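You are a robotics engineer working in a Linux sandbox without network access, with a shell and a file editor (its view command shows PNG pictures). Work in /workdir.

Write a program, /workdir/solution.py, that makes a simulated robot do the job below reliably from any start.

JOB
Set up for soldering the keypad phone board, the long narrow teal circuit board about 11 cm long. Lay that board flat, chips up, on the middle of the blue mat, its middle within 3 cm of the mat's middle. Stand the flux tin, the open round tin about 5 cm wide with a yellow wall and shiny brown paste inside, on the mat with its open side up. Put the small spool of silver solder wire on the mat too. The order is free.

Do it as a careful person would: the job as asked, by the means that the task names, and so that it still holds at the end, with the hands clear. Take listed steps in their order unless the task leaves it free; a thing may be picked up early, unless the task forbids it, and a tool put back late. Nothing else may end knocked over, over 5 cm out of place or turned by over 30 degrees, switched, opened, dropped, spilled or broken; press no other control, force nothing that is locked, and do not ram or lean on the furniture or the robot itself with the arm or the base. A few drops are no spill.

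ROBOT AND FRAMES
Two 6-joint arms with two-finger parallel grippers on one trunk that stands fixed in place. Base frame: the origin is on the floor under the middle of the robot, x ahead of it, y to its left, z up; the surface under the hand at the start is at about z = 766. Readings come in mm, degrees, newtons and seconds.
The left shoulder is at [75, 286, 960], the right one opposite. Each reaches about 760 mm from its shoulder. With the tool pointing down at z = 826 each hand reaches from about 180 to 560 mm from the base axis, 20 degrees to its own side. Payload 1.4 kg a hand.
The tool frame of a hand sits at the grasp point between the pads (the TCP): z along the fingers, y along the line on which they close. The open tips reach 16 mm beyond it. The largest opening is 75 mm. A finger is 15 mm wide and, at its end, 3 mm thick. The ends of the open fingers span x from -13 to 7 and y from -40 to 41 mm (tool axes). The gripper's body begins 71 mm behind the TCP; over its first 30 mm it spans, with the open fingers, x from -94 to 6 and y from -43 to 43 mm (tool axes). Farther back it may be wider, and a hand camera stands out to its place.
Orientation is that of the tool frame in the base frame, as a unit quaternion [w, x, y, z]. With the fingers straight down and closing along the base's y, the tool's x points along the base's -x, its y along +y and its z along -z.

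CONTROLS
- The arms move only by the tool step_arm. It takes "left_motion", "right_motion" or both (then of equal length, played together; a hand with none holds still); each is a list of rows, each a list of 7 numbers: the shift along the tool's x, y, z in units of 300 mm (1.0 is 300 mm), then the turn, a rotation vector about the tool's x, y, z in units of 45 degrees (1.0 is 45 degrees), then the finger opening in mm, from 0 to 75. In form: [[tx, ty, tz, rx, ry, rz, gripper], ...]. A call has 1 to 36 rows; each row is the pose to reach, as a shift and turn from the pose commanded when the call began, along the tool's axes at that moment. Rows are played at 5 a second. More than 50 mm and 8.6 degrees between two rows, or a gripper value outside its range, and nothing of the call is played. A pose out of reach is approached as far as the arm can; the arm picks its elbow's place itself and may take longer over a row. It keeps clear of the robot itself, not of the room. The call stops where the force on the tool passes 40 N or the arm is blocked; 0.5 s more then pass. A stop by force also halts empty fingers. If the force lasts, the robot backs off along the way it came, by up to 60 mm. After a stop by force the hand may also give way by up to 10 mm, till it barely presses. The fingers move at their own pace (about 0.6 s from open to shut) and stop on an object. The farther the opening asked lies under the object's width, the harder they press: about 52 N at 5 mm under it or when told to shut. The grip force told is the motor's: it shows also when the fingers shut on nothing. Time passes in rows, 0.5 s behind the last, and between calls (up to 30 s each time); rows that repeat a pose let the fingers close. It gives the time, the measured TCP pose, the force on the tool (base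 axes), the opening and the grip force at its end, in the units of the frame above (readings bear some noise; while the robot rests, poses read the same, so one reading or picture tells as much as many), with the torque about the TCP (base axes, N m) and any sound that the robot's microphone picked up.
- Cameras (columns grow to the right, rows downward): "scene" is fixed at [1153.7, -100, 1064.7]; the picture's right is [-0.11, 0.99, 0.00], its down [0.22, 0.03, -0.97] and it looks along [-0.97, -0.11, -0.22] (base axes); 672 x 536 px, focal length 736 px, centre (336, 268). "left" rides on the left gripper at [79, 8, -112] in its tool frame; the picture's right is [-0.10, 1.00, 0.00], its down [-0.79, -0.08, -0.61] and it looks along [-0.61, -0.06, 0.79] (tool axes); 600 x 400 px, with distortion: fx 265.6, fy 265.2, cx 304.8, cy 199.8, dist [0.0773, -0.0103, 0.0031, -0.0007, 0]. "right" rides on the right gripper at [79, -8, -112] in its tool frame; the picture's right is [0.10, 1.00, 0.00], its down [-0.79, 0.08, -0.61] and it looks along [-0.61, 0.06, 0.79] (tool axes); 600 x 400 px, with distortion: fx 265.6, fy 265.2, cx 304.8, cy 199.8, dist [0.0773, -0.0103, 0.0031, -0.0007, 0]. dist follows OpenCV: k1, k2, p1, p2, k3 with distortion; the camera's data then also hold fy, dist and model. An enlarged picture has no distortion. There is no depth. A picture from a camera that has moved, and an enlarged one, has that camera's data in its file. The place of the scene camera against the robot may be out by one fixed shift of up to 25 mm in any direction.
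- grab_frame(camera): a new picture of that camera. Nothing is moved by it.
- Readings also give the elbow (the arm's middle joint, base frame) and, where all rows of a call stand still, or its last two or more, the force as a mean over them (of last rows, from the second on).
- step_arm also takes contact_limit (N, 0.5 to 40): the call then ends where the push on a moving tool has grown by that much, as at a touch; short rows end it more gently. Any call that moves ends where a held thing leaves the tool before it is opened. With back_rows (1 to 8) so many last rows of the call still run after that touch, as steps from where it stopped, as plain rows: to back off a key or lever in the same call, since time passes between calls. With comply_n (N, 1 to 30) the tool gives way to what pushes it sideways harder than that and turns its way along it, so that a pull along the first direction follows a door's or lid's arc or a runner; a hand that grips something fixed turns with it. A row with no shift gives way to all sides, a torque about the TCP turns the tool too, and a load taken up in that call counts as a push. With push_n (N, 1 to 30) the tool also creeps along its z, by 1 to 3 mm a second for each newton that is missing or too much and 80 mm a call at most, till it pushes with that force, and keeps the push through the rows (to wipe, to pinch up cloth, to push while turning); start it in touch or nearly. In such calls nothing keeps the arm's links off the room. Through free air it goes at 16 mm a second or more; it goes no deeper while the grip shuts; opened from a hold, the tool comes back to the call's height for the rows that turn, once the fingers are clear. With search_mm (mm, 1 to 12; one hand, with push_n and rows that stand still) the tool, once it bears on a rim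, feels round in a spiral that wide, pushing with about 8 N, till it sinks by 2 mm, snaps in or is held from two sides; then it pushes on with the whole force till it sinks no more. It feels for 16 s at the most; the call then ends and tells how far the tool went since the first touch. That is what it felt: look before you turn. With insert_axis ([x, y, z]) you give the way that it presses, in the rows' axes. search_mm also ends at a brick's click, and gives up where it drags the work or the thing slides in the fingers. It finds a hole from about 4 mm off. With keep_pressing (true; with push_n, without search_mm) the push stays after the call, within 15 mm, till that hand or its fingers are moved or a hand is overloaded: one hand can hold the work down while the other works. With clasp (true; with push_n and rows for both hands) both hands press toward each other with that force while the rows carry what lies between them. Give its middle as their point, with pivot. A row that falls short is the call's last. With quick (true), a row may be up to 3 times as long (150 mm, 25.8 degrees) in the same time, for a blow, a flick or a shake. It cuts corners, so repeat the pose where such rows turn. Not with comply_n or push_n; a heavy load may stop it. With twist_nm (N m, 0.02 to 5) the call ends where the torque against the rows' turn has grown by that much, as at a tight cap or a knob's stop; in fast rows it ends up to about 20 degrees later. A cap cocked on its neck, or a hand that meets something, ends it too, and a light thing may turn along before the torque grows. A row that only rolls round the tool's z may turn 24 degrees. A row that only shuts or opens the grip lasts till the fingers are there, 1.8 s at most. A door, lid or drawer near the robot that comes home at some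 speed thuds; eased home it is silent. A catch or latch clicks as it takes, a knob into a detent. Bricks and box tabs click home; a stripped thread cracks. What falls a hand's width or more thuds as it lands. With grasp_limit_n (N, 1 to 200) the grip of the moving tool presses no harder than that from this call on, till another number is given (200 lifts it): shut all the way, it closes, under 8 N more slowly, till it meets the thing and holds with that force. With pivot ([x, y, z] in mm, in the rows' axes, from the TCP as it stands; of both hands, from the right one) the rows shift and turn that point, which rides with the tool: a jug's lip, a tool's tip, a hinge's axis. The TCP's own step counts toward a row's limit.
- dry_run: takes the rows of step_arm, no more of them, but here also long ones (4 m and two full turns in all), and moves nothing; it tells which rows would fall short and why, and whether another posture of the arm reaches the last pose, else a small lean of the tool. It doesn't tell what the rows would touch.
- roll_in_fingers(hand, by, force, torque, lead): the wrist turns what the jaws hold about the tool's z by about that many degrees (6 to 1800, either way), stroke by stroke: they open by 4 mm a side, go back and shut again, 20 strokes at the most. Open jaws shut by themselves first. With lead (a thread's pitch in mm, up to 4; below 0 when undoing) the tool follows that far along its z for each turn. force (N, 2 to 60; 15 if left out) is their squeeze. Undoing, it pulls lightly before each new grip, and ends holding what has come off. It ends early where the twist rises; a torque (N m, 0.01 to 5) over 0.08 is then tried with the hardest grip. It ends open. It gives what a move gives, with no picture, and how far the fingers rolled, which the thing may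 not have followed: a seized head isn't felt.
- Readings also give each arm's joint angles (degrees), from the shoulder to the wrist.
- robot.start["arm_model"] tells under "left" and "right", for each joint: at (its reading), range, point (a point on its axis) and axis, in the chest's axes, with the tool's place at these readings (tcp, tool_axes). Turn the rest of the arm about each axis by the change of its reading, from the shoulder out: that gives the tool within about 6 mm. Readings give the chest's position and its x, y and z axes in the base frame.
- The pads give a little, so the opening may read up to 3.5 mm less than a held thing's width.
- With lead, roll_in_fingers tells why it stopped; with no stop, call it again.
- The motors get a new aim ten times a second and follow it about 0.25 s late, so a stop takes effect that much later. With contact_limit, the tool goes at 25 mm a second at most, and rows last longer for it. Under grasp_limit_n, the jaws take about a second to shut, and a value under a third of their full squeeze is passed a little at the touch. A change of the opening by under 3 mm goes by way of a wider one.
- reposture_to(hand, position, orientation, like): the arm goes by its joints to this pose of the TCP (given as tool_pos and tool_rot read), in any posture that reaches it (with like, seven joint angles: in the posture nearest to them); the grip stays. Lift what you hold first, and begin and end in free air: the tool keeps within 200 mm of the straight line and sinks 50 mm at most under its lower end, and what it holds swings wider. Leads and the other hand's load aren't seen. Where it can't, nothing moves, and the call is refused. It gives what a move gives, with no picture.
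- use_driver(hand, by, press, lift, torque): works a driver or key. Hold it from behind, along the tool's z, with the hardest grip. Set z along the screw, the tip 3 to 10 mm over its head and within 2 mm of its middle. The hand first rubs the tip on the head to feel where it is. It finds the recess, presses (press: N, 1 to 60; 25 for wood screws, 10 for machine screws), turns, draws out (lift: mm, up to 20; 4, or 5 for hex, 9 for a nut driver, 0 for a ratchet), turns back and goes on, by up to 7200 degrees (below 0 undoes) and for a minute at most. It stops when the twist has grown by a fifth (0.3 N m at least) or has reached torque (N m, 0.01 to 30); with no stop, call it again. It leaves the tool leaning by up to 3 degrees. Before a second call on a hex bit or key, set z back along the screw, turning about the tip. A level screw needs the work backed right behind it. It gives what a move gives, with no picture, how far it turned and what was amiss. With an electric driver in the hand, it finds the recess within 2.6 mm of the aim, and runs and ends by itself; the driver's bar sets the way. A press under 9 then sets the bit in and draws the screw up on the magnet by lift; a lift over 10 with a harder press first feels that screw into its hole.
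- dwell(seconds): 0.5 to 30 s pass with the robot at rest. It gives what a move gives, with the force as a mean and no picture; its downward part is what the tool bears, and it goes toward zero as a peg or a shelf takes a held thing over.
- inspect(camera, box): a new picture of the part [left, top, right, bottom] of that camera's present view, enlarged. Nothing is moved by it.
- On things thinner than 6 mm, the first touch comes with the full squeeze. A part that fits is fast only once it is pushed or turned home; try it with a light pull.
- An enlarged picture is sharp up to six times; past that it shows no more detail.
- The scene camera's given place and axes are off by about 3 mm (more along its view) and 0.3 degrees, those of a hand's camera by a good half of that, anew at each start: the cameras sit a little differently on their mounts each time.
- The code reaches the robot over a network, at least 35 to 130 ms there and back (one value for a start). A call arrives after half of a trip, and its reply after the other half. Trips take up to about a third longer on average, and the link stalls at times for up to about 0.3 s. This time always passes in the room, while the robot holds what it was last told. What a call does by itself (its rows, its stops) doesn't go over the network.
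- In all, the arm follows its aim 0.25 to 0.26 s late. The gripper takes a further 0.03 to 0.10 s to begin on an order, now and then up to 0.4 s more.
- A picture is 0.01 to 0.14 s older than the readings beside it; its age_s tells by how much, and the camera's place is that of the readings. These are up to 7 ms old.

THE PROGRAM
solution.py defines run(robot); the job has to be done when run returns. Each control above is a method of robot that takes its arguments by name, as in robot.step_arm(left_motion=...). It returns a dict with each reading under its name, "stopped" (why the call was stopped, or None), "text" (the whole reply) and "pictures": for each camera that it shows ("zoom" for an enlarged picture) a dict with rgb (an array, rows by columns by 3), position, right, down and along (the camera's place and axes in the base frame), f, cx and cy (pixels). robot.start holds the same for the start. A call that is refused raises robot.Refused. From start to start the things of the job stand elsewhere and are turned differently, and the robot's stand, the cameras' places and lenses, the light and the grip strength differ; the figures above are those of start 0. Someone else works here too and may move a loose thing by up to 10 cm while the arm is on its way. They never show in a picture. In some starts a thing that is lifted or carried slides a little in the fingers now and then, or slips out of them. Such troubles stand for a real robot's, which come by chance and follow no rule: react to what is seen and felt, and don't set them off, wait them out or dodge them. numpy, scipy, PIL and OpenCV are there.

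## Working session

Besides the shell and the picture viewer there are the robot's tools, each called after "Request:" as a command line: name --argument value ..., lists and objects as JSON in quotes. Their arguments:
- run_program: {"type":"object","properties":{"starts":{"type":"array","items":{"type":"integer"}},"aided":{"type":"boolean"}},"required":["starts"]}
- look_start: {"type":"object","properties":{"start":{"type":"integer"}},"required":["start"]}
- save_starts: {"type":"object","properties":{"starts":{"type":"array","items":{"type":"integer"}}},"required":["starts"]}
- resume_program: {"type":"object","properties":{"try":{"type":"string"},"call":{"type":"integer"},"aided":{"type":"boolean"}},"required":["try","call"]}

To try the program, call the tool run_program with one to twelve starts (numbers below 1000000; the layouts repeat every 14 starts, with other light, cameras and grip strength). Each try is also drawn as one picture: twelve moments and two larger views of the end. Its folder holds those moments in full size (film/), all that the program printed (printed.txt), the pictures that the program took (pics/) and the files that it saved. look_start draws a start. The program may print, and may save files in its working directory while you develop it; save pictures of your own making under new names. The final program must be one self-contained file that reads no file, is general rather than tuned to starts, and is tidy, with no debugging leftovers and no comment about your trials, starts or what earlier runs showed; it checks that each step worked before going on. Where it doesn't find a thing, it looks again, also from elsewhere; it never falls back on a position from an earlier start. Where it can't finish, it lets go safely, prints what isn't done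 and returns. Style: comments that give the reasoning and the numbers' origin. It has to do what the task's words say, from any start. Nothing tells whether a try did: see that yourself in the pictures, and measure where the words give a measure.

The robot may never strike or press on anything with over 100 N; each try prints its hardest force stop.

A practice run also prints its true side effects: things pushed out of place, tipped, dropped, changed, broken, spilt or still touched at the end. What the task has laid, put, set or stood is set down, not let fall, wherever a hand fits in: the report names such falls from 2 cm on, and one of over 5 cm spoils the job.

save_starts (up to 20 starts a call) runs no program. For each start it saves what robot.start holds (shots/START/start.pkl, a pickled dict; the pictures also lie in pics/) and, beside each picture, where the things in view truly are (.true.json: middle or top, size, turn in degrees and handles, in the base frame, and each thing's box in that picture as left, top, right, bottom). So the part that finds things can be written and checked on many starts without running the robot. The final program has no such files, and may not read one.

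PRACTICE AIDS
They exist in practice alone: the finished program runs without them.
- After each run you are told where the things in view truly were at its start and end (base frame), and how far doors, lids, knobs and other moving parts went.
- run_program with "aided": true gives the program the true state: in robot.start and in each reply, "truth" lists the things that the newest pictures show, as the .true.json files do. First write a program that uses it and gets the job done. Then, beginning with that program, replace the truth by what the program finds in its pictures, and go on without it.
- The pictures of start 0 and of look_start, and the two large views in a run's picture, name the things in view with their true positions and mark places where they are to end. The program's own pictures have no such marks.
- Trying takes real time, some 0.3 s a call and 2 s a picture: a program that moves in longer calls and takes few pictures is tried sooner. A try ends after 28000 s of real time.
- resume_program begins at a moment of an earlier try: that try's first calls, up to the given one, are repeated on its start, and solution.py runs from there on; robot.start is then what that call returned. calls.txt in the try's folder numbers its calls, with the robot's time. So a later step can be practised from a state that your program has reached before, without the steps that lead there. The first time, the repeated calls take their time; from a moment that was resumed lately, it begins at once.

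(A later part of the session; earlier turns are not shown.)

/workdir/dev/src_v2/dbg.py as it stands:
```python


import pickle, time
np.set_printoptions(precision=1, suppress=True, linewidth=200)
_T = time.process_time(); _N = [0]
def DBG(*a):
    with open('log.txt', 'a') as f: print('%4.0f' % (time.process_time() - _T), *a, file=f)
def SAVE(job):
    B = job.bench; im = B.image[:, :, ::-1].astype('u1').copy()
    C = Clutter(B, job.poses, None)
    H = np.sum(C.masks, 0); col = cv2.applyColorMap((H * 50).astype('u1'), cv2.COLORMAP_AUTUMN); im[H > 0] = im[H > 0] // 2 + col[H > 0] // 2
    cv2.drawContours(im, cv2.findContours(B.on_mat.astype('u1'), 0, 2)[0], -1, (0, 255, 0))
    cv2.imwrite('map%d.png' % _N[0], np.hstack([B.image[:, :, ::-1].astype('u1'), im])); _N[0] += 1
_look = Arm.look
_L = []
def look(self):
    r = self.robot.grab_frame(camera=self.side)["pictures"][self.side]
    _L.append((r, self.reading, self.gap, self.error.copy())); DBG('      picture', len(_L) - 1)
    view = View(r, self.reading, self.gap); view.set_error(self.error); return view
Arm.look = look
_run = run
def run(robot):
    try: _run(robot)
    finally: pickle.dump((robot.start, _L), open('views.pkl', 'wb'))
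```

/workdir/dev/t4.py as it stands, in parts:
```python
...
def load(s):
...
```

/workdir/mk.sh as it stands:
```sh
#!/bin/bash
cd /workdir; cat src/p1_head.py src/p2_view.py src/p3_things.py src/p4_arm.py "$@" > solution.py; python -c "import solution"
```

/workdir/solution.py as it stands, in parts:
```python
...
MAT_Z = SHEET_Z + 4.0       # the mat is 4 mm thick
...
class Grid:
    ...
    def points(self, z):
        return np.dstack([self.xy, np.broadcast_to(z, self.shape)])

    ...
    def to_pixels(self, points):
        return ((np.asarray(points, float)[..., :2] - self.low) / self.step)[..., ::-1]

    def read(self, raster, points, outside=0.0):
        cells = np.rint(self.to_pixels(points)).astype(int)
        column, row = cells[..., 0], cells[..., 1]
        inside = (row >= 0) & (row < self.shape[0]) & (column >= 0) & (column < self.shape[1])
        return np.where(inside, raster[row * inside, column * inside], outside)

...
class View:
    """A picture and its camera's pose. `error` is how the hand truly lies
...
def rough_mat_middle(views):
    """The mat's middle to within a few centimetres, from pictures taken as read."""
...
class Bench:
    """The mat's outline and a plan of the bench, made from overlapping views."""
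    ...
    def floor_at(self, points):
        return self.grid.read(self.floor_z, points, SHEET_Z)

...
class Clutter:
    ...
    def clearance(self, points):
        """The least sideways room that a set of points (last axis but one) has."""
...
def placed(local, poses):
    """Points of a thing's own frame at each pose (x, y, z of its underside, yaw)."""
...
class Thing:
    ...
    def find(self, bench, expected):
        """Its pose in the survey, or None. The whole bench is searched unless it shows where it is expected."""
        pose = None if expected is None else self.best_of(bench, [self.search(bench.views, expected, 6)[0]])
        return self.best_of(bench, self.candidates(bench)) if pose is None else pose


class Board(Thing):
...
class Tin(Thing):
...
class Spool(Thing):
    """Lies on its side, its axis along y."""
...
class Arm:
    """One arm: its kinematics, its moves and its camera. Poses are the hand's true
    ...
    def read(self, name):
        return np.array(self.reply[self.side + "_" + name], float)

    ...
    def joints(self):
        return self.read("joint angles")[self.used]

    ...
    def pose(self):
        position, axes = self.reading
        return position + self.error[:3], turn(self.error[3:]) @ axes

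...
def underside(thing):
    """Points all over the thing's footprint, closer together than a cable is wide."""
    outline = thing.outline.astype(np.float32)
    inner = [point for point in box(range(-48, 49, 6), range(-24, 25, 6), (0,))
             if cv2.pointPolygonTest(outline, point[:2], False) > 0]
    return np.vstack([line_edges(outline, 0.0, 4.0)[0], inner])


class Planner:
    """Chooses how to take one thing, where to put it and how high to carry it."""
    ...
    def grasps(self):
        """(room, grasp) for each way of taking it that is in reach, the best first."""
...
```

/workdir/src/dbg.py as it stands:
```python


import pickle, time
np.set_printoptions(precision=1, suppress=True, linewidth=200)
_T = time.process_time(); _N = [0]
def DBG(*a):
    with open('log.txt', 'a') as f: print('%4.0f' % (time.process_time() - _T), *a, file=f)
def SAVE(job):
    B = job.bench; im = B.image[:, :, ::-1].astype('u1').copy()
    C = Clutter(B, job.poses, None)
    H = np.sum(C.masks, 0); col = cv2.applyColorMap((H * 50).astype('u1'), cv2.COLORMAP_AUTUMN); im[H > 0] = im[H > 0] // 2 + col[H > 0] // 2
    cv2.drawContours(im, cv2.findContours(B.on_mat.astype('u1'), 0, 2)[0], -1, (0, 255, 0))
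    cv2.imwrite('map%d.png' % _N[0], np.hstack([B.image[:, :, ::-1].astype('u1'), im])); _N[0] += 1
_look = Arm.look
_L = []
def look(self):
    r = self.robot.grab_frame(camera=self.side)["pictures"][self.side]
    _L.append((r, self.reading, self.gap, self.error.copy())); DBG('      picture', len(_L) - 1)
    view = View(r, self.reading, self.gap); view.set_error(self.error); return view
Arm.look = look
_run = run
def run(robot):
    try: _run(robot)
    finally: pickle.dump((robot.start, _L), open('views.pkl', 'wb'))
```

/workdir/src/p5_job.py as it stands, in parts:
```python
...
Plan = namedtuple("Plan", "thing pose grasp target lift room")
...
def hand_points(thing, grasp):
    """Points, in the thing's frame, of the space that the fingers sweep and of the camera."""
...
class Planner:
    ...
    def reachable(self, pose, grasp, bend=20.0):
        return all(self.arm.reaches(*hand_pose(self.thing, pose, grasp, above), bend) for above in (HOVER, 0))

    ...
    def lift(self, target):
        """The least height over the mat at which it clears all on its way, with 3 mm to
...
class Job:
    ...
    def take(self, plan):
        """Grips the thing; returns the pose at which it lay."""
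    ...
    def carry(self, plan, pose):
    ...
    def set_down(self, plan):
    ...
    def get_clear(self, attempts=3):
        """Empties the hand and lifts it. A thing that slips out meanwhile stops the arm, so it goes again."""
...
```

Request:
run_program --starts '[20,21,22,23,24,25,26,27,28,29]'

```text
start 20: the program ran to its end; ended at 280 s after 146 calls; force stops 0; side effects: none; picture: runs/011_start20/film.png
truly, at the start (base frame, mm): keypad phone board middle [501.0, -28.0, 771.0], turned -90.0 degrees; soldering mat middle [514.0, -128.0, 768.0], turned -83.0 degrees; flux tin middle [410.0, 69.0, 772.0], turned 87.0 degrees; solder spool middle [469.0, 93.0, 781.0], turned -90.0 degrees; hot air wand middle [382.0, 231.0, 902.0], turned -96.0 degrees; red test plug middle [381.0, 182.0, 811.0], turned -99.0 degrees; black test plug middle [371.0, 192.0, 805.0], turned -99.0 degrees; soldering iron middle [367.0, -187.0, 776.0], turned -23.0 degrees; sim holder middle [400.0, -76.0, 772.0], turned -83.0 degrees; meter range dial middle [424.0, 193.0, 802.0], turned to -0.0 degrees (shut -120.0, open 120.0); shield can middle [424.0, -84.0, 772.0], turned -83.0 degrees; phone main board middle [422.0, -68.0, 771.0], turned -83.0 degrees; meter max button middle [458.0, 162.0, 802.0], slid to -0.0 (shut 0.0, open 2.0); iron temperature knob middle [351.0, 312.0, 849.0], turned to 0.0 degrees (shut -120.0, open 120.0); multimeter middle [457.0, 186.0, 781.0], turned -99.0 degrees; meter hold button middle [466.0, 213.0, 798.0], slid to -0.0 (shut 0.0, open 2.0)
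truly, at the end (base frame, mm): keypad phone board middle [506.0, -128.0, 771.0], turned -70.0 degrees; soldering mat middle [514.0, -128.0, 768.0], turned -83.0 degrees; flux tin middle [474.0, -11.0, 776.0], turned 87.0 degrees; solder spool middle [403.0, -4.0, 784.0], turned -89.0 degrees; shield can middle [424.0, -84.0, 772.0], turned -83.0 degrees; phone main board middle [422.0, -68.0, 771.0], turned -83.0 degrees; sim holder middle [400.0, -76.0, 772.0], turned -83.0 degrees; soldering iron middle [366.0, -187.0, 776.0], turned -23.0 degrees; iron temperature knob middle [351.0, 312.0, 849.0], turned to 0.0 degrees (shut -120.0, open 120.0); hot air wand middle [382.0, 231.0, 902.0], turned -96.0 degrees; air flow knob middle [348.0, 362.0, 849.0], turned to -120.0 degrees (shut -120.0, open 120.0); desoldering braid reel middle [617.0, -112.0, 775.0], turned -90.0 degrees; brass heat sink middle [590.0, 16.0, 774.0], turned -90.0 degrees; cleaning toothbrush middle [585.0, -204.0, 777.0], turned -73.0 degrees; dirty usb cable middle [454.0, -267.0, 771.0]; contact eraser middle [566.0, -227.0, 773.0], turned -90.0 degrees
truly, parts that move: meter range dial turns from -120 (shut) to 120 (open) degrees: -0 at the start, -0 to -0 on the way, -0 at the end; meter max button slides from 0 (shut) to 2 (open) mm: -0 at the start, -0 to -0 on the way, -0 at the end; iron temperature knob turns from -120 (shut) to 120 (open) degrees: 0 at the start, 0 to 0 on the way, 0 at the end; meter hold button slides from 0 (shut) to 2 (open) mm: -0 at the start, -0 to -0 on the way, -0 at the end; iron switch slides from 0 (shut) to 12 (open) mm: -0 at the start, -0 to -0 on the way, -0 at the end; air flow knob turns from -120 (shut) to 120 (open) degrees: -120 at the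 start, -120 to -120 on the way, -120 at the end; hot air switch slides from 0 (shut) to 12 (open) mm: -0 at the start, -0 to -0 on the way, -0 at the end; uv torch button slides from 0 (shut) to 2 (open) mm: -0 at the start, -0 to -0 on the way, -0 at the end
Done: the board lies on the mat's middle; the tin and the spool are on the mat.

start 21: the program ran to its end; ended at 255 s after 125 calls; force stops 0; side effects: none; picture: runs/011_start21/film.png
truly, at the start (base frame, mm): keypad phone board middle [451.0, 22.0, 771.0], turned -90.0 degrees; soldering mat middle [464.0, -78.0, 768.0], turned -83.0 degrees; flux tin middle [333.0, 106.0, 772.0], turned 137.0 degrees; solder spool middle [419.0, 143.0, 781.0], turned -90.0 degrees; hot air wand middle [332.0, 281.0, 902.0], turned -96.0 degrees; red test plug middle [330.0, 232.0, 811.0], turned -99.0 degrees; black test plug middle [321.0, 242.0, 805.0], turned -99.0 degrees; steel spudger middle [448.0, -359.0, 804.0], turned 121.0 degrees; uv torch button middle [470.0, -277.0, 786.0], slid to -0.0 (shut 0.0, open 2.0); gold usb plug middle [426.0, -367.0, 780.0], turned -85.0 degrees; meter range dial middle [374.0, 243.0, 802.0], turned to -0.0 degrees (shut -120.0, open 120.0); round opening pick middle [395.0, -250.0, 770.0], turned -90.0 degrees; blue bit holder middle [396.0, -339.0, 763.0], turned -71.0 degrees; brown usb-c plug middle [445.0, -268.0, 769.0], turned -76.0 degrees; red backing film middle [415.0, -240.0, 770.0], turned -90.0 degrees; green screwdriver middle [447.0, -344.0, 765.0], turned -83.0 degrees
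truly, at the end (base frame, mm): keypad phone board middle [456.0, -79.0, 771.0], turned -70.0 degrees; soldering mat middle [464.0, -77.0, 768.0], turned -83.0 degrees; flux tin middle [348.0, 34.0, 776.0], turned 136.0 degrees; solder spool middle [451.0, 61.0, 779.0], turned -90.0 degrees; shield can middle [374.0, -34.0, 772.0], turned -83.0 degrees; phone main board middle [372.0, -17.0, 771.0], turned -83.0 degrees; sim holder middle [350.0, -26.0, 772.0], turned -83.0 degrees; hot air wand middle [332.0, 281.0, 902.0], turned -96.0 degrees; iron temperature knob middle [301.0, 363.0, 849.0], turned to 0.0 degrees (shut -120.0, open 120.0); soldering iron middle [316.0, -137.0, 776.0], turned -23.0 degrees; air flow knob middle [298.0, 412.0, 849.0], turned to -120.0 degrees (shut -120.0, open 120.0); desoldering braid reel middle [567.0, -62.0, 775.0], turned -90.0 degrees; iron switch middle [304.0, 361.0, 801.0], slid to -0.0 (shut 0.0, open 12.0); brass heat sink middle [540.0, 66.0, 774.0], turned -90.0 degrees; black test plug middle [321.0, 242.0, 805.0], turned -99.0 degrees; red test plug middle [330.0, 232.0, 811.0], turned -99.0 degrees
truly, parts that move: uv torch button slides from 0 (shut) to 2 (open) mm: -0 at the start, -0 to -0 on the way, -0 at the end; meter range dial turns from -120 (shut) to 120 (open) degrees: -0 at the start, -0 to -0 on the way, -0 at the end; iron temperature knob turns from -120 (shut) to 120 (open) degrees: 0 at the start, 0 to 0 on the way, 0 at the end; air flow knob turns from -120 (shut) to 120 (open) degrees: -120 at the start, -120 to -120 on the way, -120 at the end; iron switch slides from 0 (shut) to 12 (open) mm: -0 at the start, -0 to -0 on the way, -0 at the end; hot air switch slides from 0 (shut) to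 12 (open) mm: -0 at the start, -0 to -0 on the way, -0 at the end; meter max button slides from 0 (shut) to 2 (open) mm: -0 at the start, -0 to -0 on the way, -0 at the end; meter hold button slides from 0 (shut) to 2 (open) mm: -0 at the start, -0 to -0 on the way, -0 at the end
Done: the board lies on the mat's middle; the tin and the spool are on the mat.

start 22: the program ran to its end; ended at 256 s after 134 calls; force stops 0; side effects: none; picture: runs/011_start22/film.png
truly, at the start (base frame, mm): keypad phone board middle [501.0, -78.0, 771.0], turned -90.0 degrees; soldering mat middle [514.0, -178.0, 768.0], turned -83.0 degrees; flux tin middle [349.0, 12.0, 772.0], turned -3.0 degrees; solder spool middle [469.0, 43.0, 781.0], turned -90.0 degrees; hot air wand middle [382.0, 181.0, 902.0], turned -96.0 degrees; red test plug middle [380.0, 132.0, 811.0], turned -99.0 degrees; black test plug middle [371.0, 142.0, 805.0], turned -99.0 degrees; meter range dial middle [424.0, 143.0, 802.0], turned to -0.0 degrees (shut -120.0, open 120.0); meter max button middle [458.0, 112.0, 802.0], slid to -0.0 (shut 0.0, open 2.0); iron temperature knob middle [351.0, 262.0, 849.0], turned to 0.0 degrees (shut -120.0, open 120.0); multimeter middle [457.0, 136.0, 781.0], turned -99.0 degrees; meter hold button middle [466.0, 163.0, 798.0], slid to -0.0 (shut 0.0, open 2.0); iron switch middle [354.0, 261.0, 801.0], slid to -0.0 (shut 0.0, open 12.0); air flow knob middle [348.0, 312.0, 849.0], turned to -120.0 degrees (shut -120.0, open 120.0); soldering iron middle [367.0, -237.0, 776.0], turned -23.0 degrees; sim holder middle [400.0, -126.0, 772.0], turned -83.0 degrees
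truly, at the end (base frame, mm): keypad phone board middle [504.0, -173.0, 771.0], turned -80.0 degrees; soldering mat middle [514.0, -178.0, 768.0], turned -83.0 degrees; flux tin middle [403.0, -64.0, 776.0], turned 57.0 degrees; solder spool middle [499.0, -42.0, 779.0], turned -90.0 degrees; shield can middle [424.0, -134.0, 772.0], turned -83.0 degrees; phone main board middle [422.0, -118.0, 771.0], turned -83.0 degrees; sim holder middle [400.0, -126.0, 772.0], turned -83.0 degrees; soldering iron middle [366.0, -237.0, 776.0], turned -23.0 degrees; air flow knob middle [348.0, 312.0, 849.0], turned to -120.0 degrees (shut -120.0, open 120.0); iron temperature knob middle [351.0, 262.0, 849.0], turned to 0.0 degrees (shut -120.0, open 120.0); desoldering braid reel middle [617.0, -162.0, 775.0], turned -90.0 degrees; brass heat sink middle [590.0, -34.0, 774.0], turned -90.0 degrees; cleaning toothbrush middle [585.0, -254.0, 777.0], turned -73.0 degrees; dirty usb cable middle [453.0, -317.0, 771.0]; hot air wand middle [382.0, 181.0, 902.0], turned -96.0 degrees; contact eraser middle [566.0, -277.0, 773.0], turned -90.0 degrees
truly, parts that move: meter range dial turns from -120 (shut) to 120 (open) degrees: -0 at the start, -0 to -0 on the way, -0 at the end; meter max button slides from 0 (shut) to 2 (open) mm: -0 at the start, -0 to -0 on the way, -0 at the end; iron temperature knob turns from -120 (shut) to 120 (open) degrees: 0 at the start, 0 to 0 on the way, 0 at the end; meter hold button slides from 0 (shut) to 2 (open) mm: -0 at the start, -0 to -0 on the way, -0 at the end; iron switch slides from 0 (shut) to 12 (open) mm: -0 at the start, -0 to -0 on the way, -0 at the end; air flow knob turns from -120 (shut) to 120 (open) degrees: -120 at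 the start, -120 to -120 on the way, -120 at the end; hot air switch slides from 0 (shut) to 12 (open) mm: -0 at the start, -0 to -0 on the way, -0 at the end; uv torch button slides from 0 (shut) to 2 (open) mm: -0 at the start, -0 to -0 on the way, -0 at the end
Done: the board lies on the mat's middle; the tin and the spool are on the mat.

start 23: the program ran to its end; ended at 259 s after 130 calls; force stops 0; side effects: none; picture: runs/011_start23/film.png
truly, at the start (base frame, mm): keypad phone board middle [451.0, -78.0, 771.0], turned -90.0 degrees; soldering mat middle [464.0, -178.0, 768.0], turned -83.0 degrees; flux tin middle [307.0, 0.0, 772.0], turned -75.0 degrees; solder spool middle [419.0, 43.0, 781.0], turned -90.0 degrees; hot air wand middle [332.0, 181.0, 902.0], turned -96.0 degrees; red test plug middle [330.0, 132.0, 811.0], turned -99.0 degrees; black test plug middle [321.0, 142.0, 805.0], turned -99.0 degrees; meter range dial middle [374.0, 143.0, 802.0], turned to -0.0 degrees (shut -120.0, open 120.0); soldering iron middle [317.0, -237.0, 776.0], turned -23.0 degrees; meter max button middle [408.0, 112.0, 802.0], slid to -0.0 (shut 0.0, open 2.0); shield can middle [374.0, -134.0, 772.0], turned -83.0 degrees; sim holder middle [350.0, -126.0, 772.0], turned -83.0 degrees; phone main board middle [372.0, -117.0, 771.0], turned -83.0 degrees; multimeter middle [407.0, 136.0, 781.0], turned -99.0 degrees; iron temperature knob middle [301.0, 262.0, 849.0], turned to 0.0 degrees (shut -120.0, open 120.0); meter hold button middle [416.0, 163.0, 798.0], slid to -0.0 (shut 0.0, open 2.0)
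truly, at the end (base frame, mm): keypad phone board middle [458.0, -174.0, 771.0], turned -80.0 degrees; soldering mat middle [464.0, -178.0, 768.0], turned -83.0 degrees; flux tin middle [350.0, -64.0, 776.0], turned -104.0 degrees; solder spool middle [451.0, -47.0, 784.0], turned -90.0 degrees; shield can middle [374.0, -135.0, 772.0], turned -83.0 degrees; phone main board middle [372.0, -118.0, 771.0], turned -83.0 degrees; sim holder middle [350.0, -126.0, 772.0], turned -83.0 degrees; air flow knob middle [298.0, 312.0, 849.0], turned to -120.0 degrees (shut -120.0, open 120.0); iron temperature knob middle [301.0, 262.0, 849.0], turned to 0.0 degrees (shut -120.0, open 120.0); hot air wand middle [332.0, 181.0, 902.0], turned -96.0 degrees; soldering iron middle [316.0, -238.0, 776.0], turned -23.0 degrees; hot air switch middle [301.0, 305.0, 801.0], slid to -0.0 (shut 0.0, open 12.0); iron switch middle [304.0, 261.0, 801.0], slid to -0.0 (shut 0.0, open 12.0); desoldering braid reel middle [567.0, -162.0, 775.0], turned -90.0 degrees; brass heat sink middle [539.0, -34.0, 774.0], turned -90.0 degrees; cleaning toothbrush middle [535.0, -254.0, 777.0], turned -73.0 degrees
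truly, parts that move: meter range dial turns from -120 (shut) to 120 (open) degrees: -0 at the start, -0 to -0 on the way, -0 at the end; meter max button slides from 0 (shut) to 2 (open) mm: -0 at the start, -0 to -0 on the way, -0 at the end; iron temperature knob turns from -120 (shut) to 120 (open) degrees: 0 at the start, 0 to 0 on the way, 0 at the end; meter hold button slides from 0 (shut) to 2 (open) mm: -0 at the start, -0 to -0 on the way, -0 at the end; air flow knob turns from -120 (shut) to 120 (open) degrees: -120 at the start, -120 to -120 on the way, -120 at the end; hot air switch slides from 0 (shut) to 12 (open) mm: -0 at the start, -0 to -0 on the way, -0 at the end; iron switch slides from 0 (shut) to 12 (open) mm: -0 at the start, -0 to -0 on the way, -0 at the end; uv torch button slides from 0 (shut) to 2 (open) mm: -0 at the start, -0 to -0 on the way, -0 at the end
Done: the board lies on the mat's middle; the tin and the spool are on the mat.

start 24: the program ran to its end; ended at 258 s after 134 calls; force stops 0; side effects: none; picture: runs/011_start24/film.png
truly, at the start (base frame, mm): keypad phone board middle [501.0, -28.0, 771.0], turned -90.0 degrees; soldering mat middle [514.0, -128.0, 768.0], turned -83.0 degrees; flux tin middle [389.0, 60.0, 772.0], turned 152.0 degrees; solder spool middle [469.0, 93.0, 781.0], turned -90.0 degrees; hot air wand middle [382.0, 231.0, 902.0], turned -96.0 degrees; red test plug middle [380.0, 182.0, 811.0], turned -99.0 degrees; black test plug middle [371.0, 192.0, 805.0], turned -99.0 degrees; iron temperature knob middle [351.0, 313.0, 849.0], turned to 0.0 degrees (shut -120.0, open 120.0); meter range dial middle [424.0, 193.0, 802.0], turned to -0.0 degrees (shut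 -120.0, open 120.0); meter max button middle [458.0, 162.0, 802.0], slid to -0.0 (shut 0.0, open 2.0); iron switch middle [354.0, 311.0, 801.0], slid to -0.0 (shut 0.0, open 12.0); meter hold button middle [466.0, 213.0, 798.0], slid to -0.0 (shut 0.0, open 2.0); air flow knob middle [348.0, 362.0, 849.0], turned to -120.0 degrees (shut -120.0, open 120.0); multimeter middle [457.0, 186.0, 781.0], turned -99.0 degrees; soldering iron middle [367.0, -187.0, 776.0], turned -23.0 degrees; sim holder middle [400.0, -76.0, 772.0], turned -83.0 degrees
truly, at the end (base frame, mm): keypad phone board middle [510.0, -127.0, 771.0], turned -70.0 degrees; soldering mat middle [514.0, -128.0, 768.0], turned -83.0 degrees; flux tin middle [408.0, -16.0, 776.0], turned 152.0 degrees; solder spool middle [514.0, 5.0, 784.0], turned -89.0 degrees; shield can middle [424.0, -84.0, 772.0], turned -83.0 degrees; phone main board middle [422.0, -67.0, 771.0], turned -83.0 degrees; sim holder middle [400.0, -76.0, 772.0], turned -83.0 degrees; soldering iron middle [367.0, -187.0, 776.0], turned -23.0 degrees; iron temperature knob middle [351.0, 313.0, 849.0], turned to 0.0 degrees (shut -120.0, open 120.0); air flow knob middle [348.0, 362.0, 849.0], turned to -120.0 degrees (shut -120.0, open 120.0); hot air wand middle [382.0, 231.0, 902.0], turned -96.0 degrees; desoldering braid reel middle [617.0, -112.0, 775.0], turned -90.0 degrees; brass heat sink middle [590.0, 16.0, 774.0], turned -90.0 degrees; hot air temperature knob middle [343.0, 412.0, 849.0], turned to -120.0 degrees (shut -120.0, open 120.0); cleaning toothbrush middle [585.0, -204.0, 777.0], turned -73.0 degrees; dirty usb cable middle [454.0, -267.0, 771.0]
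truly, parts that move: iron temperature knob turns from -120 (shut) to 120 (open) degrees: 0 at the start, 0 to 0 on the way, 0 at the end; meter range dial turns from -120 (shut) to 120 (open) degrees: -0 at the start, -0 to -0 on the way, -0 at the end; meter max button slides from 0 (shut) to 2 (open) mm: -0 at the start, -0 to -0 on the way, -0 at the end; iron switch slides from 0 (shut) to 12 (open) mm: -0 at the start, -0 to -0 on the way, -0 at the end; meter hold button slides from 0 (shut) to 2 (open) mm: -0 at the start, -0 to -0 on the way, -0 at the end; air flow knob turns from -120 (shut) to 120 (open) degrees: -120 at the start, -120 to -120 on the way, -120 at the end; hot air switch slides from 0 (shut) to 12 (open) mm: -0 at the start, -0 to -0 on the way, -0 at the end; hot air temperature knob turns from -120 (shut) to 120 (open) degrees: -120 at the start, -120 to -120 on the way, -120 at the end
Done: the board lies on the mat's middle; the tin and the spool are on the mat.

start 25: the program ran to its end; ended at 253 s after 130 calls; force stops 0; side effects: none; picture: runs/011_start25/film.png
truly, at the start (base frame, mm): keypad phone board middle [451.0, -78.0, 771.0], turned -90.0 degrees; soldering mat middle [464.0, -178.0, 768.0], turned -83.0 degrees; flux tin middle [309.0, 7.0, 772.0], turned -25.0 degrees; solder spool middle [451.0, 32.0, 781.0], turned 174.0 degrees; hot air wand middle [332.0, 181.0, 902.0], turned -96.0 degrees; red test plug middle [330.0, 132.0, 811.0], turned -99.0 degrees; black test plug middle [321.0, 142.0, 805.0], turned -99.0 degrees; meter range dial middle [374.0, 143.0, 802.0], turned to -0.0 degrees (shut -120.0, open 120.0); meter max button middle [408.0, 112.0, 802.0], slid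 to -0.0 (shut 0.0, open 2.0); meter hold button middle [416.0, 163.0, 798.0], slid to -0.0 (shut 0.0, open 2.0); multimeter middle [407.0, 136.0, 781.0], turned -99.0 degrees; iron temperature knob middle [301.0, 262.0, 849.0], turned to 0.0 degrees (shut -120.0, open 120.0); iron switch middle [304.0, 261.0, 801.0], slid to -0.0 (shut 0.0, open 12.0); sim holder middle [350.0, -126.0, 772.0], turned -83.0 degrees; air flow knob middle [298.0, 312.0, 849.0], turned to -120.0 degrees (shut -120.0, open 120.0); shield can middle [374.0, -134.0, 772.0], turned -83.0 degrees
truly, at the end (base frame, mm): keypad phone board middle [452.0, -175.0, 771.0], turned -80.0 degrees; soldering mat middle [464.0, -178.0, 768.0], turned -83.0 degrees; flux tin middle [352.0, -65.0, 776.0], turned -54.0 degrees; solder spool middle [484.0, -56.0, 784.0], turned 174.0 degrees; shield can middle [374.0, -134.0, 772.0], turned -83.0 degrees; phone main board middle [372.0, -118.0, 771.0], turned -83.0 degrees; sim holder middle [350.0, -126.0, 772.0], turned -83.0 degrees; air flow knob middle [298.0, 312.0, 849.0], turned to -120.0 degrees (shut -120.0, open 120.0); iron temperature knob middle [301.0, 262.0, 849.0], turned to 0.0 degrees (shut -120.0, open 120.0); soldering iron middle [316.0, -237.0, 776.0], turned -23.0 degrees; hot air wand middle [332.0, 181.0, 902.0], turned -96.0 degrees; desoldering braid reel middle [567.0, -162.0, 775.0], turned -90.0 degrees; hot air switch middle [301.0, 305.0, 801.0], slid to -0.0 (shut 0.0, open 12.0); brass heat sink middle [540.0, -34.0, 774.0], turned -90.0 degrees; iron switch middle [304.0, 261.0, 801.0], slid to -0.0 (shut 0.0, open 12.0); cleaning toothbrush middle [535.0, -254.0, 777.0], turned -73.0 degrees
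truly, parts that move: meter range dial turns from -120 (shut) to 120 (open) degrees: -0 at the start, -0 to -0 on the way, -0 at the end; meter max button slides from 0 (shut) to 2 (open) mm: -0 at the start, -0 to -0 on the way, -0 at the end; meter hold button slides from 0 (shut) to 2 (open) mm: -0 at the start, -0 to -0 on the way, -0 at the end; iron temperature knob turns from -120 (shut) to 120 (open) degrees: 0 at the start, 0 to 0 on the way, 0 at the end; iron switch slides from 0 (shut) to 12 (open) mm: -0 at the start, -0 to -0 on the way, -0 at the end; air flow knob turns from -120 (shut) to 120 (open) degrees: -120 at the start, -120 to -120 on the way, -120 at the end; hot air switch slides from 0 (shut) to 12 (open) mm: -0 at the start, -0 to -0 on the way, -0 at the end; uv torch button slides from 0 (shut) to 2 (open) mm: -0 at the start, -0 to -0 on the way, -0 at the end
Done: the board lies on the mat's middle; the tin and the spool are on the mat.

start 26: the program ran to its end; ended at 252 s after 126 calls; force stops 0; side effects: none; picture: runs/011_start26/film.png
truly, at the start (base frame, mm): keypad phone board middle [451.0, -78.0, 771.0], turned -90.0 degrees; soldering mat middle [464.0, -178.0, 768.0], turned -83.0 degrees; flux tin middle [303.0, 5.0, 772.0], turned 173.0 degrees; solder spool middle [419.0, 43.0, 781.0], turned -90.0 degrees; hot air wand middle [332.0, 181.0, 902.0], turned -96.0 degrees; soldering iron middle [317.0, -237.0, 776.0], turned -23.0 degrees; sim holder middle [350.0, -126.0, 772.0], turned -83.0 degrees; shield can middle [374.0, -134.0, 772.0], turned -83.0 degrees; red test plug middle [330.0, 132.0, 811.0], turned -99.0 degrees; phone main board middle [372.0, -117.0, 771.0],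 turned -83.0 degrees; dirty usb cable middle [403.0, -317.0, 771.0]; black test plug middle [321.0, 142.0, 805.0], turned -99.0 degrees; round opening pick middle [395.0, -350.0, 770.0], turned -90.0 degrees; red backing film middle [415.0, -340.0, 770.0], turned -90.0 degrees; meter range dial middle [374.0, 143.0, 802.0], turned to -0.0 degrees (shut -120.0, open 120.0); meter max button middle [408.0, 112.0, 802.0], slid to -0.0 (shut 0.0, open 2.0)
truly, at the end (base frame, mm): keypad phone board middle [456.0, -174.0, 771.0], turned -80.0 degrees; soldering mat middle [464.0, -178.0, 768.0], turned -83.0 degrees; flux tin middle [355.0, -63.0, 776.0], turned -127.0 degrees; solder spool middle [452.0, -46.0, 784.0], turned -90.0 degrees; shield can middle [374.0, -134.0, 772.0], turned -83.0 degrees; phone main board middle [372.0, -118.0, 771.0], turned -83.0 degrees; sim holder middle [350.0, -126.0, 772.0], turned -83.0 degrees; air flow knob middle [298.0, 312.0, 849.0], turned to -120.0 degrees (shut -120.0, open 120.0); iron temperature knob middle [301.0, 262.0, 849.0], turned to 0.0 degrees (shut -120.0, open 120.0); hot air temperature knob middle [293.0, 362.0, 849.0], turned to -120.0 degrees (shut -120.0, open 120.0); soldering iron middle [316.0, -237.0, 776.0], turned -23.0 degrees; hot air wand middle [332.0, 181.0, 902.0], turned -96.0 degrees; desoldering braid reel middle [567.0, -162.0, 775.0], turned -90.0 degrees; hot air switch middle [301.0, 305.0, 801.0], slid to -0.0 (shut 0.0, open 12.0); brass heat sink middle [540.0, -34.0, 774.0], turned -90.0 degrees; iron switch middle [304.0, 261.0, 801.0], slid to -0.0 (shut 0.0, open 12.0)
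truly, parts that move: meter range dial turns from -120 (shut) to 120 (open) degrees: -0 at the start, -0 to -0 on the way, -0 at the end; meter max button slides from 0 (shut) to 2 (open) mm: -0 at the start, -0 to -0 on the way, -0 at the end; iron temperature knob turns from -120 (shut) to 120 (open) degrees: 0 at the start, 0 to 0 on the way, 0 at the end; air flow knob turns from -120 (shut) to 120 (open) degrees: -120 at the start, -120 to -120 on the way, -120 at the end; hot air temperature knob turns from -120 (shut) to 120 (open) degrees: -120 at the start, -120 to -120 on the way, -120 at the end; hot air switch slides from 0 (shut) to 12 (open) mm: -0 at the start, -0 to -0 on the way, -0 at the end; iron switch slides from 0 (shut) to 12 (open) mm: -0 at the start, -0 to -0 on the way, -0 at the end; uv torch button slides from 0 (shut) to 2 (open) mm: -0 at the start, -0 to -0 on the way, -0 at the end
Done: the board lies on the mat's middle; the tin and the spool are on the mat.

start 27: the program ran to its end; ended at 299 s after 150 calls; force stops 0; side effects: none; picture: runs/011_start27/film.png
truly, at the start (base frame, mm): keypad phone board middle [451.0, -78.0, 771.0], turned -90.0 degrees; soldering mat middle [464.0, -178.0, 768.0], turned -83.0 degrees; flux tin middle [337.0, 9.0, 772.0], turned -166.0 degrees; solder spool middle [419.0, 43.0, 781.0], turned -90.0 degrees; hot air wand middle [332.0, 181.0, 902.0], turned -96.0 degrees; red test plug middle [330.0, 132.0, 811.0], turned -99.0 degrees; black test plug middle [321.0, 142.0, 805.0], turned -99.0 degrees; meter range dial middle [374.0, 143.0, 802.0], turned to -0.0 degrees (shut -120.0, open 120.0); meter max button middle [408.0, 112.0, 802.0], slid to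 -0.0 (shut 0.0, open 2.0); multimeter middle [407.0, 136.0, 781.0], turned -99.0 degrees; iron temperature knob middle [301.0, 262.0, 849.0], turned to 0.0 degrees (shut -120.0, open 120.0); meter hold button middle [416.0, 163.0, 798.0], slid to -0.0 (shut 0.0, open 2.0); soldering iron middle [317.0, -237.0, 776.0], turned -23.0 degrees; sim holder middle [350.0, -126.0, 772.0], turned -83.0 degrees; shield can middle [374.0, -134.0, 772.0], turned -83.0 degrees; phone main board middle [372.0, -117.0, 771.0], turned -83.0 degrees
truly, at the end (base frame, mm): keypad phone board middle [454.0, -172.0, 771.0], turned -79.0 degrees; soldering mat middle [464.0, -178.0, 768.0], turned -83.0 degrees; flux tin middle [428.0, -56.0, 776.0], turned -180.0 degrees; solder spool middle [353.0, -55.0, 784.0], turned -89.0 degrees; shield can middle [374.0, -134.0, 772.0], turned -83.0 degrees; phone main board middle [372.0, -117.0, 771.0], turned -83.0 degrees; sim holder middle [350.0, -126.0, 772.0], turned -83.0 degrees; iron temperature knob middle [301.0, 262.0, 849.0], turned to 0.0 degrees (shut -120.0, open 120.0); soldering iron middle [316.0, -237.0, 776.0], turned -23.0 degrees; hot air wand middle [332.0, 181.0, 902.0], turned -96.0 degrees; hot air switch middle [301.0, 305.0, 801.0], slid to -0.0 (shut 0.0, open 12.0); iron switch middle [304.0, 261.0, 801.0], slid to -0.0 (shut 0.0, open 12.0); desoldering braid reel middle [567.0, -162.0, 775.0], turned -90.0 degrees; brass heat sink middle [540.0, -34.0, 774.0], turned -90.0 degrees; cleaning toothbrush middle [535.0, -254.0, 777.0], turned -73.0 degrees; dirty usb cable middle [403.0, -317.0, 771.0]
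truly, parts that move: meter range dial turns from -120 (shut) to 120 (open) degrees: -0 at the start, -0 to -0 on the way, -0 at the end; meter max button slides from 0 (shut) to 2 (open) mm: -0 at the start, -0 to -0 on the way, -0 at the end; iron temperature knob turns from -120 (shut) to 120 (open) degrees: 0 at the start, 0 to 0 on the way, 0 at the end; meter hold button slides from 0 (shut) to 2 (open) mm: -0 at the start, -0 to -0 on the way, -0 at the end; iron switch slides from 0 (shut) to 12 (open) mm: -0 at the start, -0 to -0 on the way, -0 at the end; hot air switch slides from 0 (shut) to 12 (open) mm: -0 at the start, -0 to -0 on the way, -0 at the end; air flow knob turns from -120 (shut) to 120 (open) degrees: -120 at the start, -120 to -120 on the way, -120 at the end; hot air temperature knob turns from -120 (shut) to 120 (open) degrees: -120 at the start, -120 to -120 on the way, -120 at the end
The flux tin has to be tried again: stopped in row 7 (right hand): the held thing left the tool.
Done: the board lies on the mat's middle; the tin and the spool are on the mat.

start 28: the program ran to its end; ended at 249 s after 132 calls; force stops 0; side effects: none; picture: runs/011_start28/film.png
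truly, at the start (base frame, mm): keypad phone board middle [451.0, -78.0, 771.0], turned -90.0 degrees; soldering mat middle [464.0, -178.0, 768.0], turned -83.0 degrees; flux tin middle [354.0, 17.0, 772.0], turned -162.0 degrees; solder spool middle [419.0, 43.0, 781.0], turned -90.0 degrees; hot air wand middle [332.0, 181.0, 902.0], turned -96.0 degrees; red test plug middle [330.0, 132.0, 811.0], turned -99.0 degrees; black test plug middle [321.0, 142.0, 805.0], turned -99.0 degrees; meter range dial middle [374.0, 143.0, 802.0], turned to -0.0 degrees (shut -120.0, open 120.0); meter max button middle [408.0, 112.0, 802.0], slid to -0.0 (shut 0.0, open 2.0); shield can middle [374.0, -134.0, 772.0], turned -83.0 degrees; sim holder middle [350.0, -126.0, 772.0], turned -83.0 degrees; phone main board middle [372.0, -117.0, 771.0], turned -83.0 degrees; soldering iron middle [317.0, -237.0, 776.0], turned -23.0 degrees; multimeter middle [407.0, 136.0, 781.0], turned -99.0 degrees; meter hold button middle [416.0, 163.0, 798.0], slid to -0.0 (shut 0.0, open 2.0); iron temperature knob middle [301.0, 262.0, 849.0], turned to 0.0 degrees (shut -120.0, open 120.0)
truly, at the end (base frame, mm): keypad phone board middle [454.0, -173.0, 771.0], turned -80.0 degrees; soldering mat middle [464.0, -178.0, 768.0], turned -83.0 degrees; flux tin middle [439.0, -57.0, 776.0], turned -163.0 degrees; solder spool middle [359.0, -57.0, 784.0], turned -90.0 degrees; shield can middle [374.0, -134.0, 772.0], turned -83.0 degrees; phone main board middle [372.0, -118.0, 771.0], turned -83.0 degrees; sim holder middle [350.0, -126.0, 772.0], turned -83.0 degrees; iron temperature knob middle [301.0, 262.0, 849.0], turned to 0.0 degrees (shut -120.0, open 120.0); soldering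 iron middle [316.0, -237.0, 776.0], turned -23.0 degrees; hot air wand middle [332.0, 181.0, 902.0], turned -96.0 degrees; hot air switch middle [301.0, 305.0, 801.0], slid to -0.0 (shut 0.0, open 12.0); desoldering braid reel middle [567.0, -162.0, 775.0], turned -90.0 degrees; iron switch middle [304.0, 261.0, 801.0], slid to -0.0 (shut 0.0, open 12.0); brass heat sink middle [540.0, -34.0, 774.0], turned -90.0 degrees; cleaning toothbrush middle [535.0, -254.0, 777.0], turned -73.0 degrees; dirty usb cable middle [403.0, -317.0, 771.0]
truly, parts that move: meter range dial turns from -120 (shut) to 120 (open) degrees: -0 at the start, -0 to -0 on the way, -0 at the end; meter max button slides from 0 (shut) to 2 (open) mm: -0 at the start, -0 to -0 on the way, -0 at the end; meter hold button slides from 0 (shut) to 2 (open) mm: -0 at the start, -0 to -0 on the way, -0 at the end; iron temperature knob turns from -120 (shut) to 120 (open) degrees: 0 at the start, 0 to 0 on the way, 0 at the end; hot air switch slides from 0 (shut) to 12 (open) mm: -0 at the start, -0 to -0 on the way, -0 at the end; iron switch slides from 0 (shut) to 12 (open) mm: -0 at the start, -0 to -0 on the way, -0 at the end; uv torch button slides from 0 (shut) to 2 (open) mm: -0 at the start, -0 to -0 on the way, -0 at the end; air flow knob turns from -120 (shut) to 120 (open) degrees: -120 at the start, -120 to -120 on the way, -120 at the end
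Done: the board lies on the mat's middle; the tin and the spool are on the mat.

start 29: the program ran to its end; ended at 265 s after 134 calls; force stops 0; side effects: none; picture: runs/011_start29/film.png
truly, at the start (base frame, mm): keypad phone board middle [451.0, -28.0, 771.0], turned -90.0 degrees; soldering mat middle [464.0, -128.0, 768.0], turned -83.0 degrees; flux tin middle [335.0, 54.0, 772.0], turned 128.0 degrees; solder spool middle [419.0, 93.0, 781.0], turned -90.0 degrees; hot air wand middle [332.0, 231.0, 902.0], turned -96.0 degrees; red test plug middle [330.0, 182.0, 811.0], turned -99.0 degrees; black test plug middle [321.0, 192.0, 805.0], turned -99.0 degrees; meter range dial middle [374.0, 193.0, 802.0], turned to -0.0 degrees (shut -120.0, open 120.0); meter max button middle [408.0, 162.0, 802.0], slid to -0.0 (shut 0.0, open 2.0); sim holder middle [350.0, -76.0, 772.0], turned -83.0 degrees; shield can middle [374.0, -84.0, 772.0], turned -83.0 degrees; soldering iron middle [317.0, -187.0, 776.0], turned -23.0 degrees; phone main board middle [372.0, -67.0, 771.0], turned -83.0 degrees; multimeter middle [407.0, 186.0, 781.0], turned -99.0 degrees; meter hold button middle [416.0, 213.0, 798.0], slid to -0.0 (shut 0.0, open 2.0); iron temperature knob middle [301.0, 313.0, 849.0], turned to 0.0 degrees (shut -120.0, open 120.0)
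truly, at the end (base frame, mm): keypad phone board middle [455.0, -124.0, 771.0], turned -79.0 degrees; soldering mat middle [464.0, -128.0, 768.0], turned -83.0 degrees; flux tin middle [362.0, -15.0, 776.0], turned 128.0 degrees; solder spool middle [451.0, 5.0, 784.0], turned -89.0 degrees; shield can middle [374.0, -84.0, 772.0], turned -83.0 degrees; phone main board middle [372.0, -67.0, 771.0], turned -83.0 degrees; sim holder middle [350.0, -76.0, 772.0], turned -83.0 degrees; hot air wand middle [332.0, 231.0, 902.0], turned -96.0 degrees; iron temperature knob middle [301.0, 313.0, 849.0], turned to 0.0 degrees (shut -120.0, open 120.0); soldering iron middle [316.0, -187.0, 776.0], turned -23.0 degrees; iron switch middle [304.0, 311.0, 801.0], slid to -0.0 (shut 0.0, open 12.0); hot air switch middle [300.0, 355.0, 801.0], slid to -0.0 (shut 0.0, open 12.0); desoldering braid reel middle [567.0, -112.0, 775.0], turned -90.0 degrees; brass heat sink middle [540.0, 16.0, 774.0], turned -90.0 degrees; cleaning toothbrush middle [535.0, -204.0, 777.0], turned -73.0 degrees; dirty usb cable middle [404.0, -267.0, 771.0]
truly, parts that move: meter range dial turns from -120 (shut) to 120 (open) degrees: -0 at the start, -0 to -0 on the way, -0 at the end; meter max button slides from 0 (shut) to 2 (open) mm: -0 at the start, -0 to -0 on the way, -0 at the end; meter hold button slides from 0 (shut) to 2 (open) mm: -0 at the start, -0 to -0 on the way, -0 at the end; iron temperature knob turns from -120 (shut) to 120 (open) degrees: 0 at the start, 0 to 0 on the way, 0 at the end; iron switch slides from 0 (shut) to 12 (open) mm: -0 at the start, -0 to -0 on the way, -0 at the end; hot air switch slides from 0 (shut) to 12 (open) mm: -0 at the start, -0 to -0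 on the way, -0 at the end; uv torch button slides from 0 (shut) to 2 (open) mm: -0 at the start, -0 to -0 on the way, -0 at the end; air flow knob turns from -120 (shut) to 120 (open) degrees: -120 at the start, -120 to -120 on the way, -120 at the end
Done: the board lies on the mat's middle; the tin and the spool are on the mat.
```

```bash
cd /workdir && cat > dev/t6.py <<'EOF'
import sys, pickle, numpy as np, cv2
sys.path.insert(0, '/workdir')
import solution as S
from multiprocessing import Pool
S.DBG = lambda *a: None
class R: pass
def one(run):
    start, L = pickle.load(open('runs/%s/views.pkl' % run, 'rb'))
    r = R(); r.start = start
    views = []
    for pic, reading, gap, err in L[:7]:
        v = S.View(pic, reading, gap); views.append(v)
    B = S.Bench(views, S.rough_mat_middle(views))
    things = [S.Board(), S.Tin(), S.Spool()]
    poses = {t: t.find(B, None) for t in things}
    arm = S.Arm(r, 'right'); arm.error = B.views[-1].error
    im = B.image[:, :, ::-1].astype('u1').copy(); out = []; ims = []
    for t in things:
        P = S.Planner(arm, B, poses, t); home = poses[t].copy(); n = bad = tight = 0; pic = im.copy()
        for dx in range(-100, 101, 14):
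            for dy in range(-100, 101, 14):
                if np.hypot(dx, dy) > 100: continue
                p = home + [dx, dy, 0, 0]; p[2] = B.floor_at(p)
                pts = S.placed(S.underside(t), p); fl = B.floor_at(pts)
                pts[:, 2] = fl
                if fl.min() != fl.max() or min(B.grid.read(P.clutter.room[0], pts)) < 2: continue
                P.pose = p; g = P.grasps(); n += 1
                col = (0, 255, 0)
                if not g: bad += 1; col = (0, 0, 255)
                elif max(x[0] for x in g) < 3: tight += 1; col = (0, 200, 255)
                cv2.circle(pic, tuple(B.grid.to_pixels(p).astype(int)), 4, col, -1)
        out.append('%s n=%d unreachable=%d tight=%d' % (t.name[:6], n, bad, tight)); ims.append(pic)
    cv2.imwrite('view/reach_%s.png' % run, cv2.resize(np.hstack(ims), None, fx=0.7, fy=0.7, interpolation=cv2.INTER_AREA))
    return run, out
with Pool(4) as p:
    for x in p.map(one, sys.argv[1:]): print(x)
EOF
nproc; time python dev/t6.py 011_start20 011_start21 011_start22 010_start19 && python -c "
import cv2,numpy as np
cv2.imwrite('view/reach.png', np.vstack([cv2.imread('view/reach_%s.png'%r) for r in ('011_start20','011_start21','010_start19')]))"
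```

```text
2
('011_start20', ['keypad n=60 unreachable=0 tight=7', 'flux t n=45 unreachable=0 tight=4', 'solder n=47 unreachable=2 tight=5'])
('011_start21', ['keypad n=59 unreachable=0 tight=8', 'flux t n=46 unreachable=0 tight=3', 'solder n=66 unreachable=0 tight=11'])
('011_start22', ['keypad n=57 unreachable=0 tight=7', 'flux t n=34 unreachable=0 tight=4', 'solder n=72 unreachable=0 tight=18'])
('010_start19', ['keypad n=57 unreachable=0 tight=9', 'flux t n=25 unreachable=0 tight=4', 'solder n=48 unreachable=0 tight=17'])
real	1m35.395s
user	3m2.760s
sys	0m4.539s
```

View /workdir/view/reach.png

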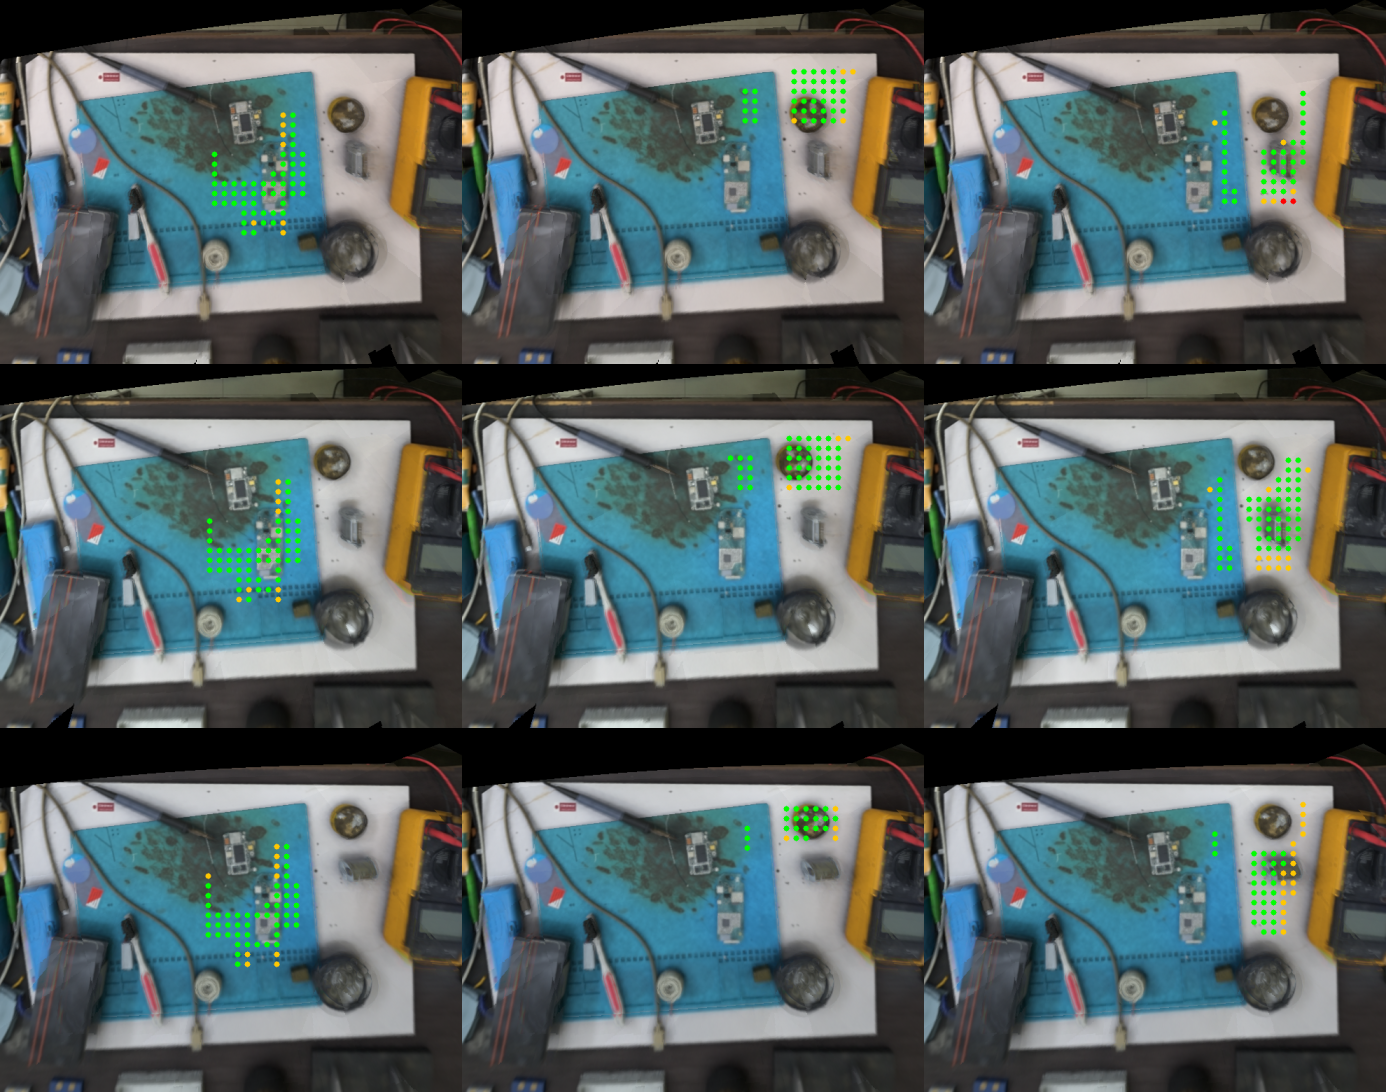

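```bash
cd /workdir && cat > src/dbg_scramble.py <<'EOF'

_survey, _find_mat = Job.survey, Job.find_mat
def find_mat(self, views):
    m = _find_mat(self, []); DBG('look round', m, 'first', rough_mat_middle(views)); return m
Job.find_mat = find_mat
def survey(self, expected):
    if getattr(self, 'scrambled', False):
        return _survey(self, expected)
    self.scrambled = True
    rng = np.random.default_rng(int(abs(self.arm.joints.sum()) * 10))
    _survey(self, expected)
    stale, stale_bench = dict(self.poses), self.bench
    for k in rng.permutation(3):
        thing = self.things[k]
        P = Planner(self.arm, self.bench, self.poses, thing)
        room, grasp = P.grasps()[0]
        body = underside(thing); points = np.vstack([body, hand_points(thing, grasp)])
        for _ in range(4000):
            p = P.pose + [*rng.uniform(-100, 100, 2), 0, rng.uniform(-70, 70)]
            floors = self.bench.floor_at(placed(body, p)); p[2] = floors.max()
            if (30 < np.linalg.norm(p[:2] - P.pose[:2]) < 100 and floors.min() == floors.max() and (k == 0 or p[2] < MAT_Z)
                    and P.clutter.clearance(placed(points[points[:, 2] < 45], p)) > 3 and P.reachable(p, grasp)):
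                break
        else:
            print('no shuffle for', thing.name); continue
        plan = Plan(thing, P.pose, grasp, p, P.lift(p), 9); print('shuffle', thing.name, (p - P.pose).round())
        try:
            self.carry(plan, self.take(plan)); self.set_down(plan)
        except Trouble as t:
            print('shuffle trouble', t)
        self.get_clear()
        self.SURVEY = Job.SECOND_LOOK + Job.SURVEY if k == 1 else Job.SURVEY
        _survey(self, {})
        self.SURVEY = Job.SURVEY
    self.poses, self.bench = stale, stale_bench
    DBG('==== shuffled')
Job.survey = survey
EOF
cp solution.py dev/solution_debug_v3.py; ./mk.sh src/p5_job.py src/dbg.py src/dbg_scramble.py
```

```text
(no output)
```

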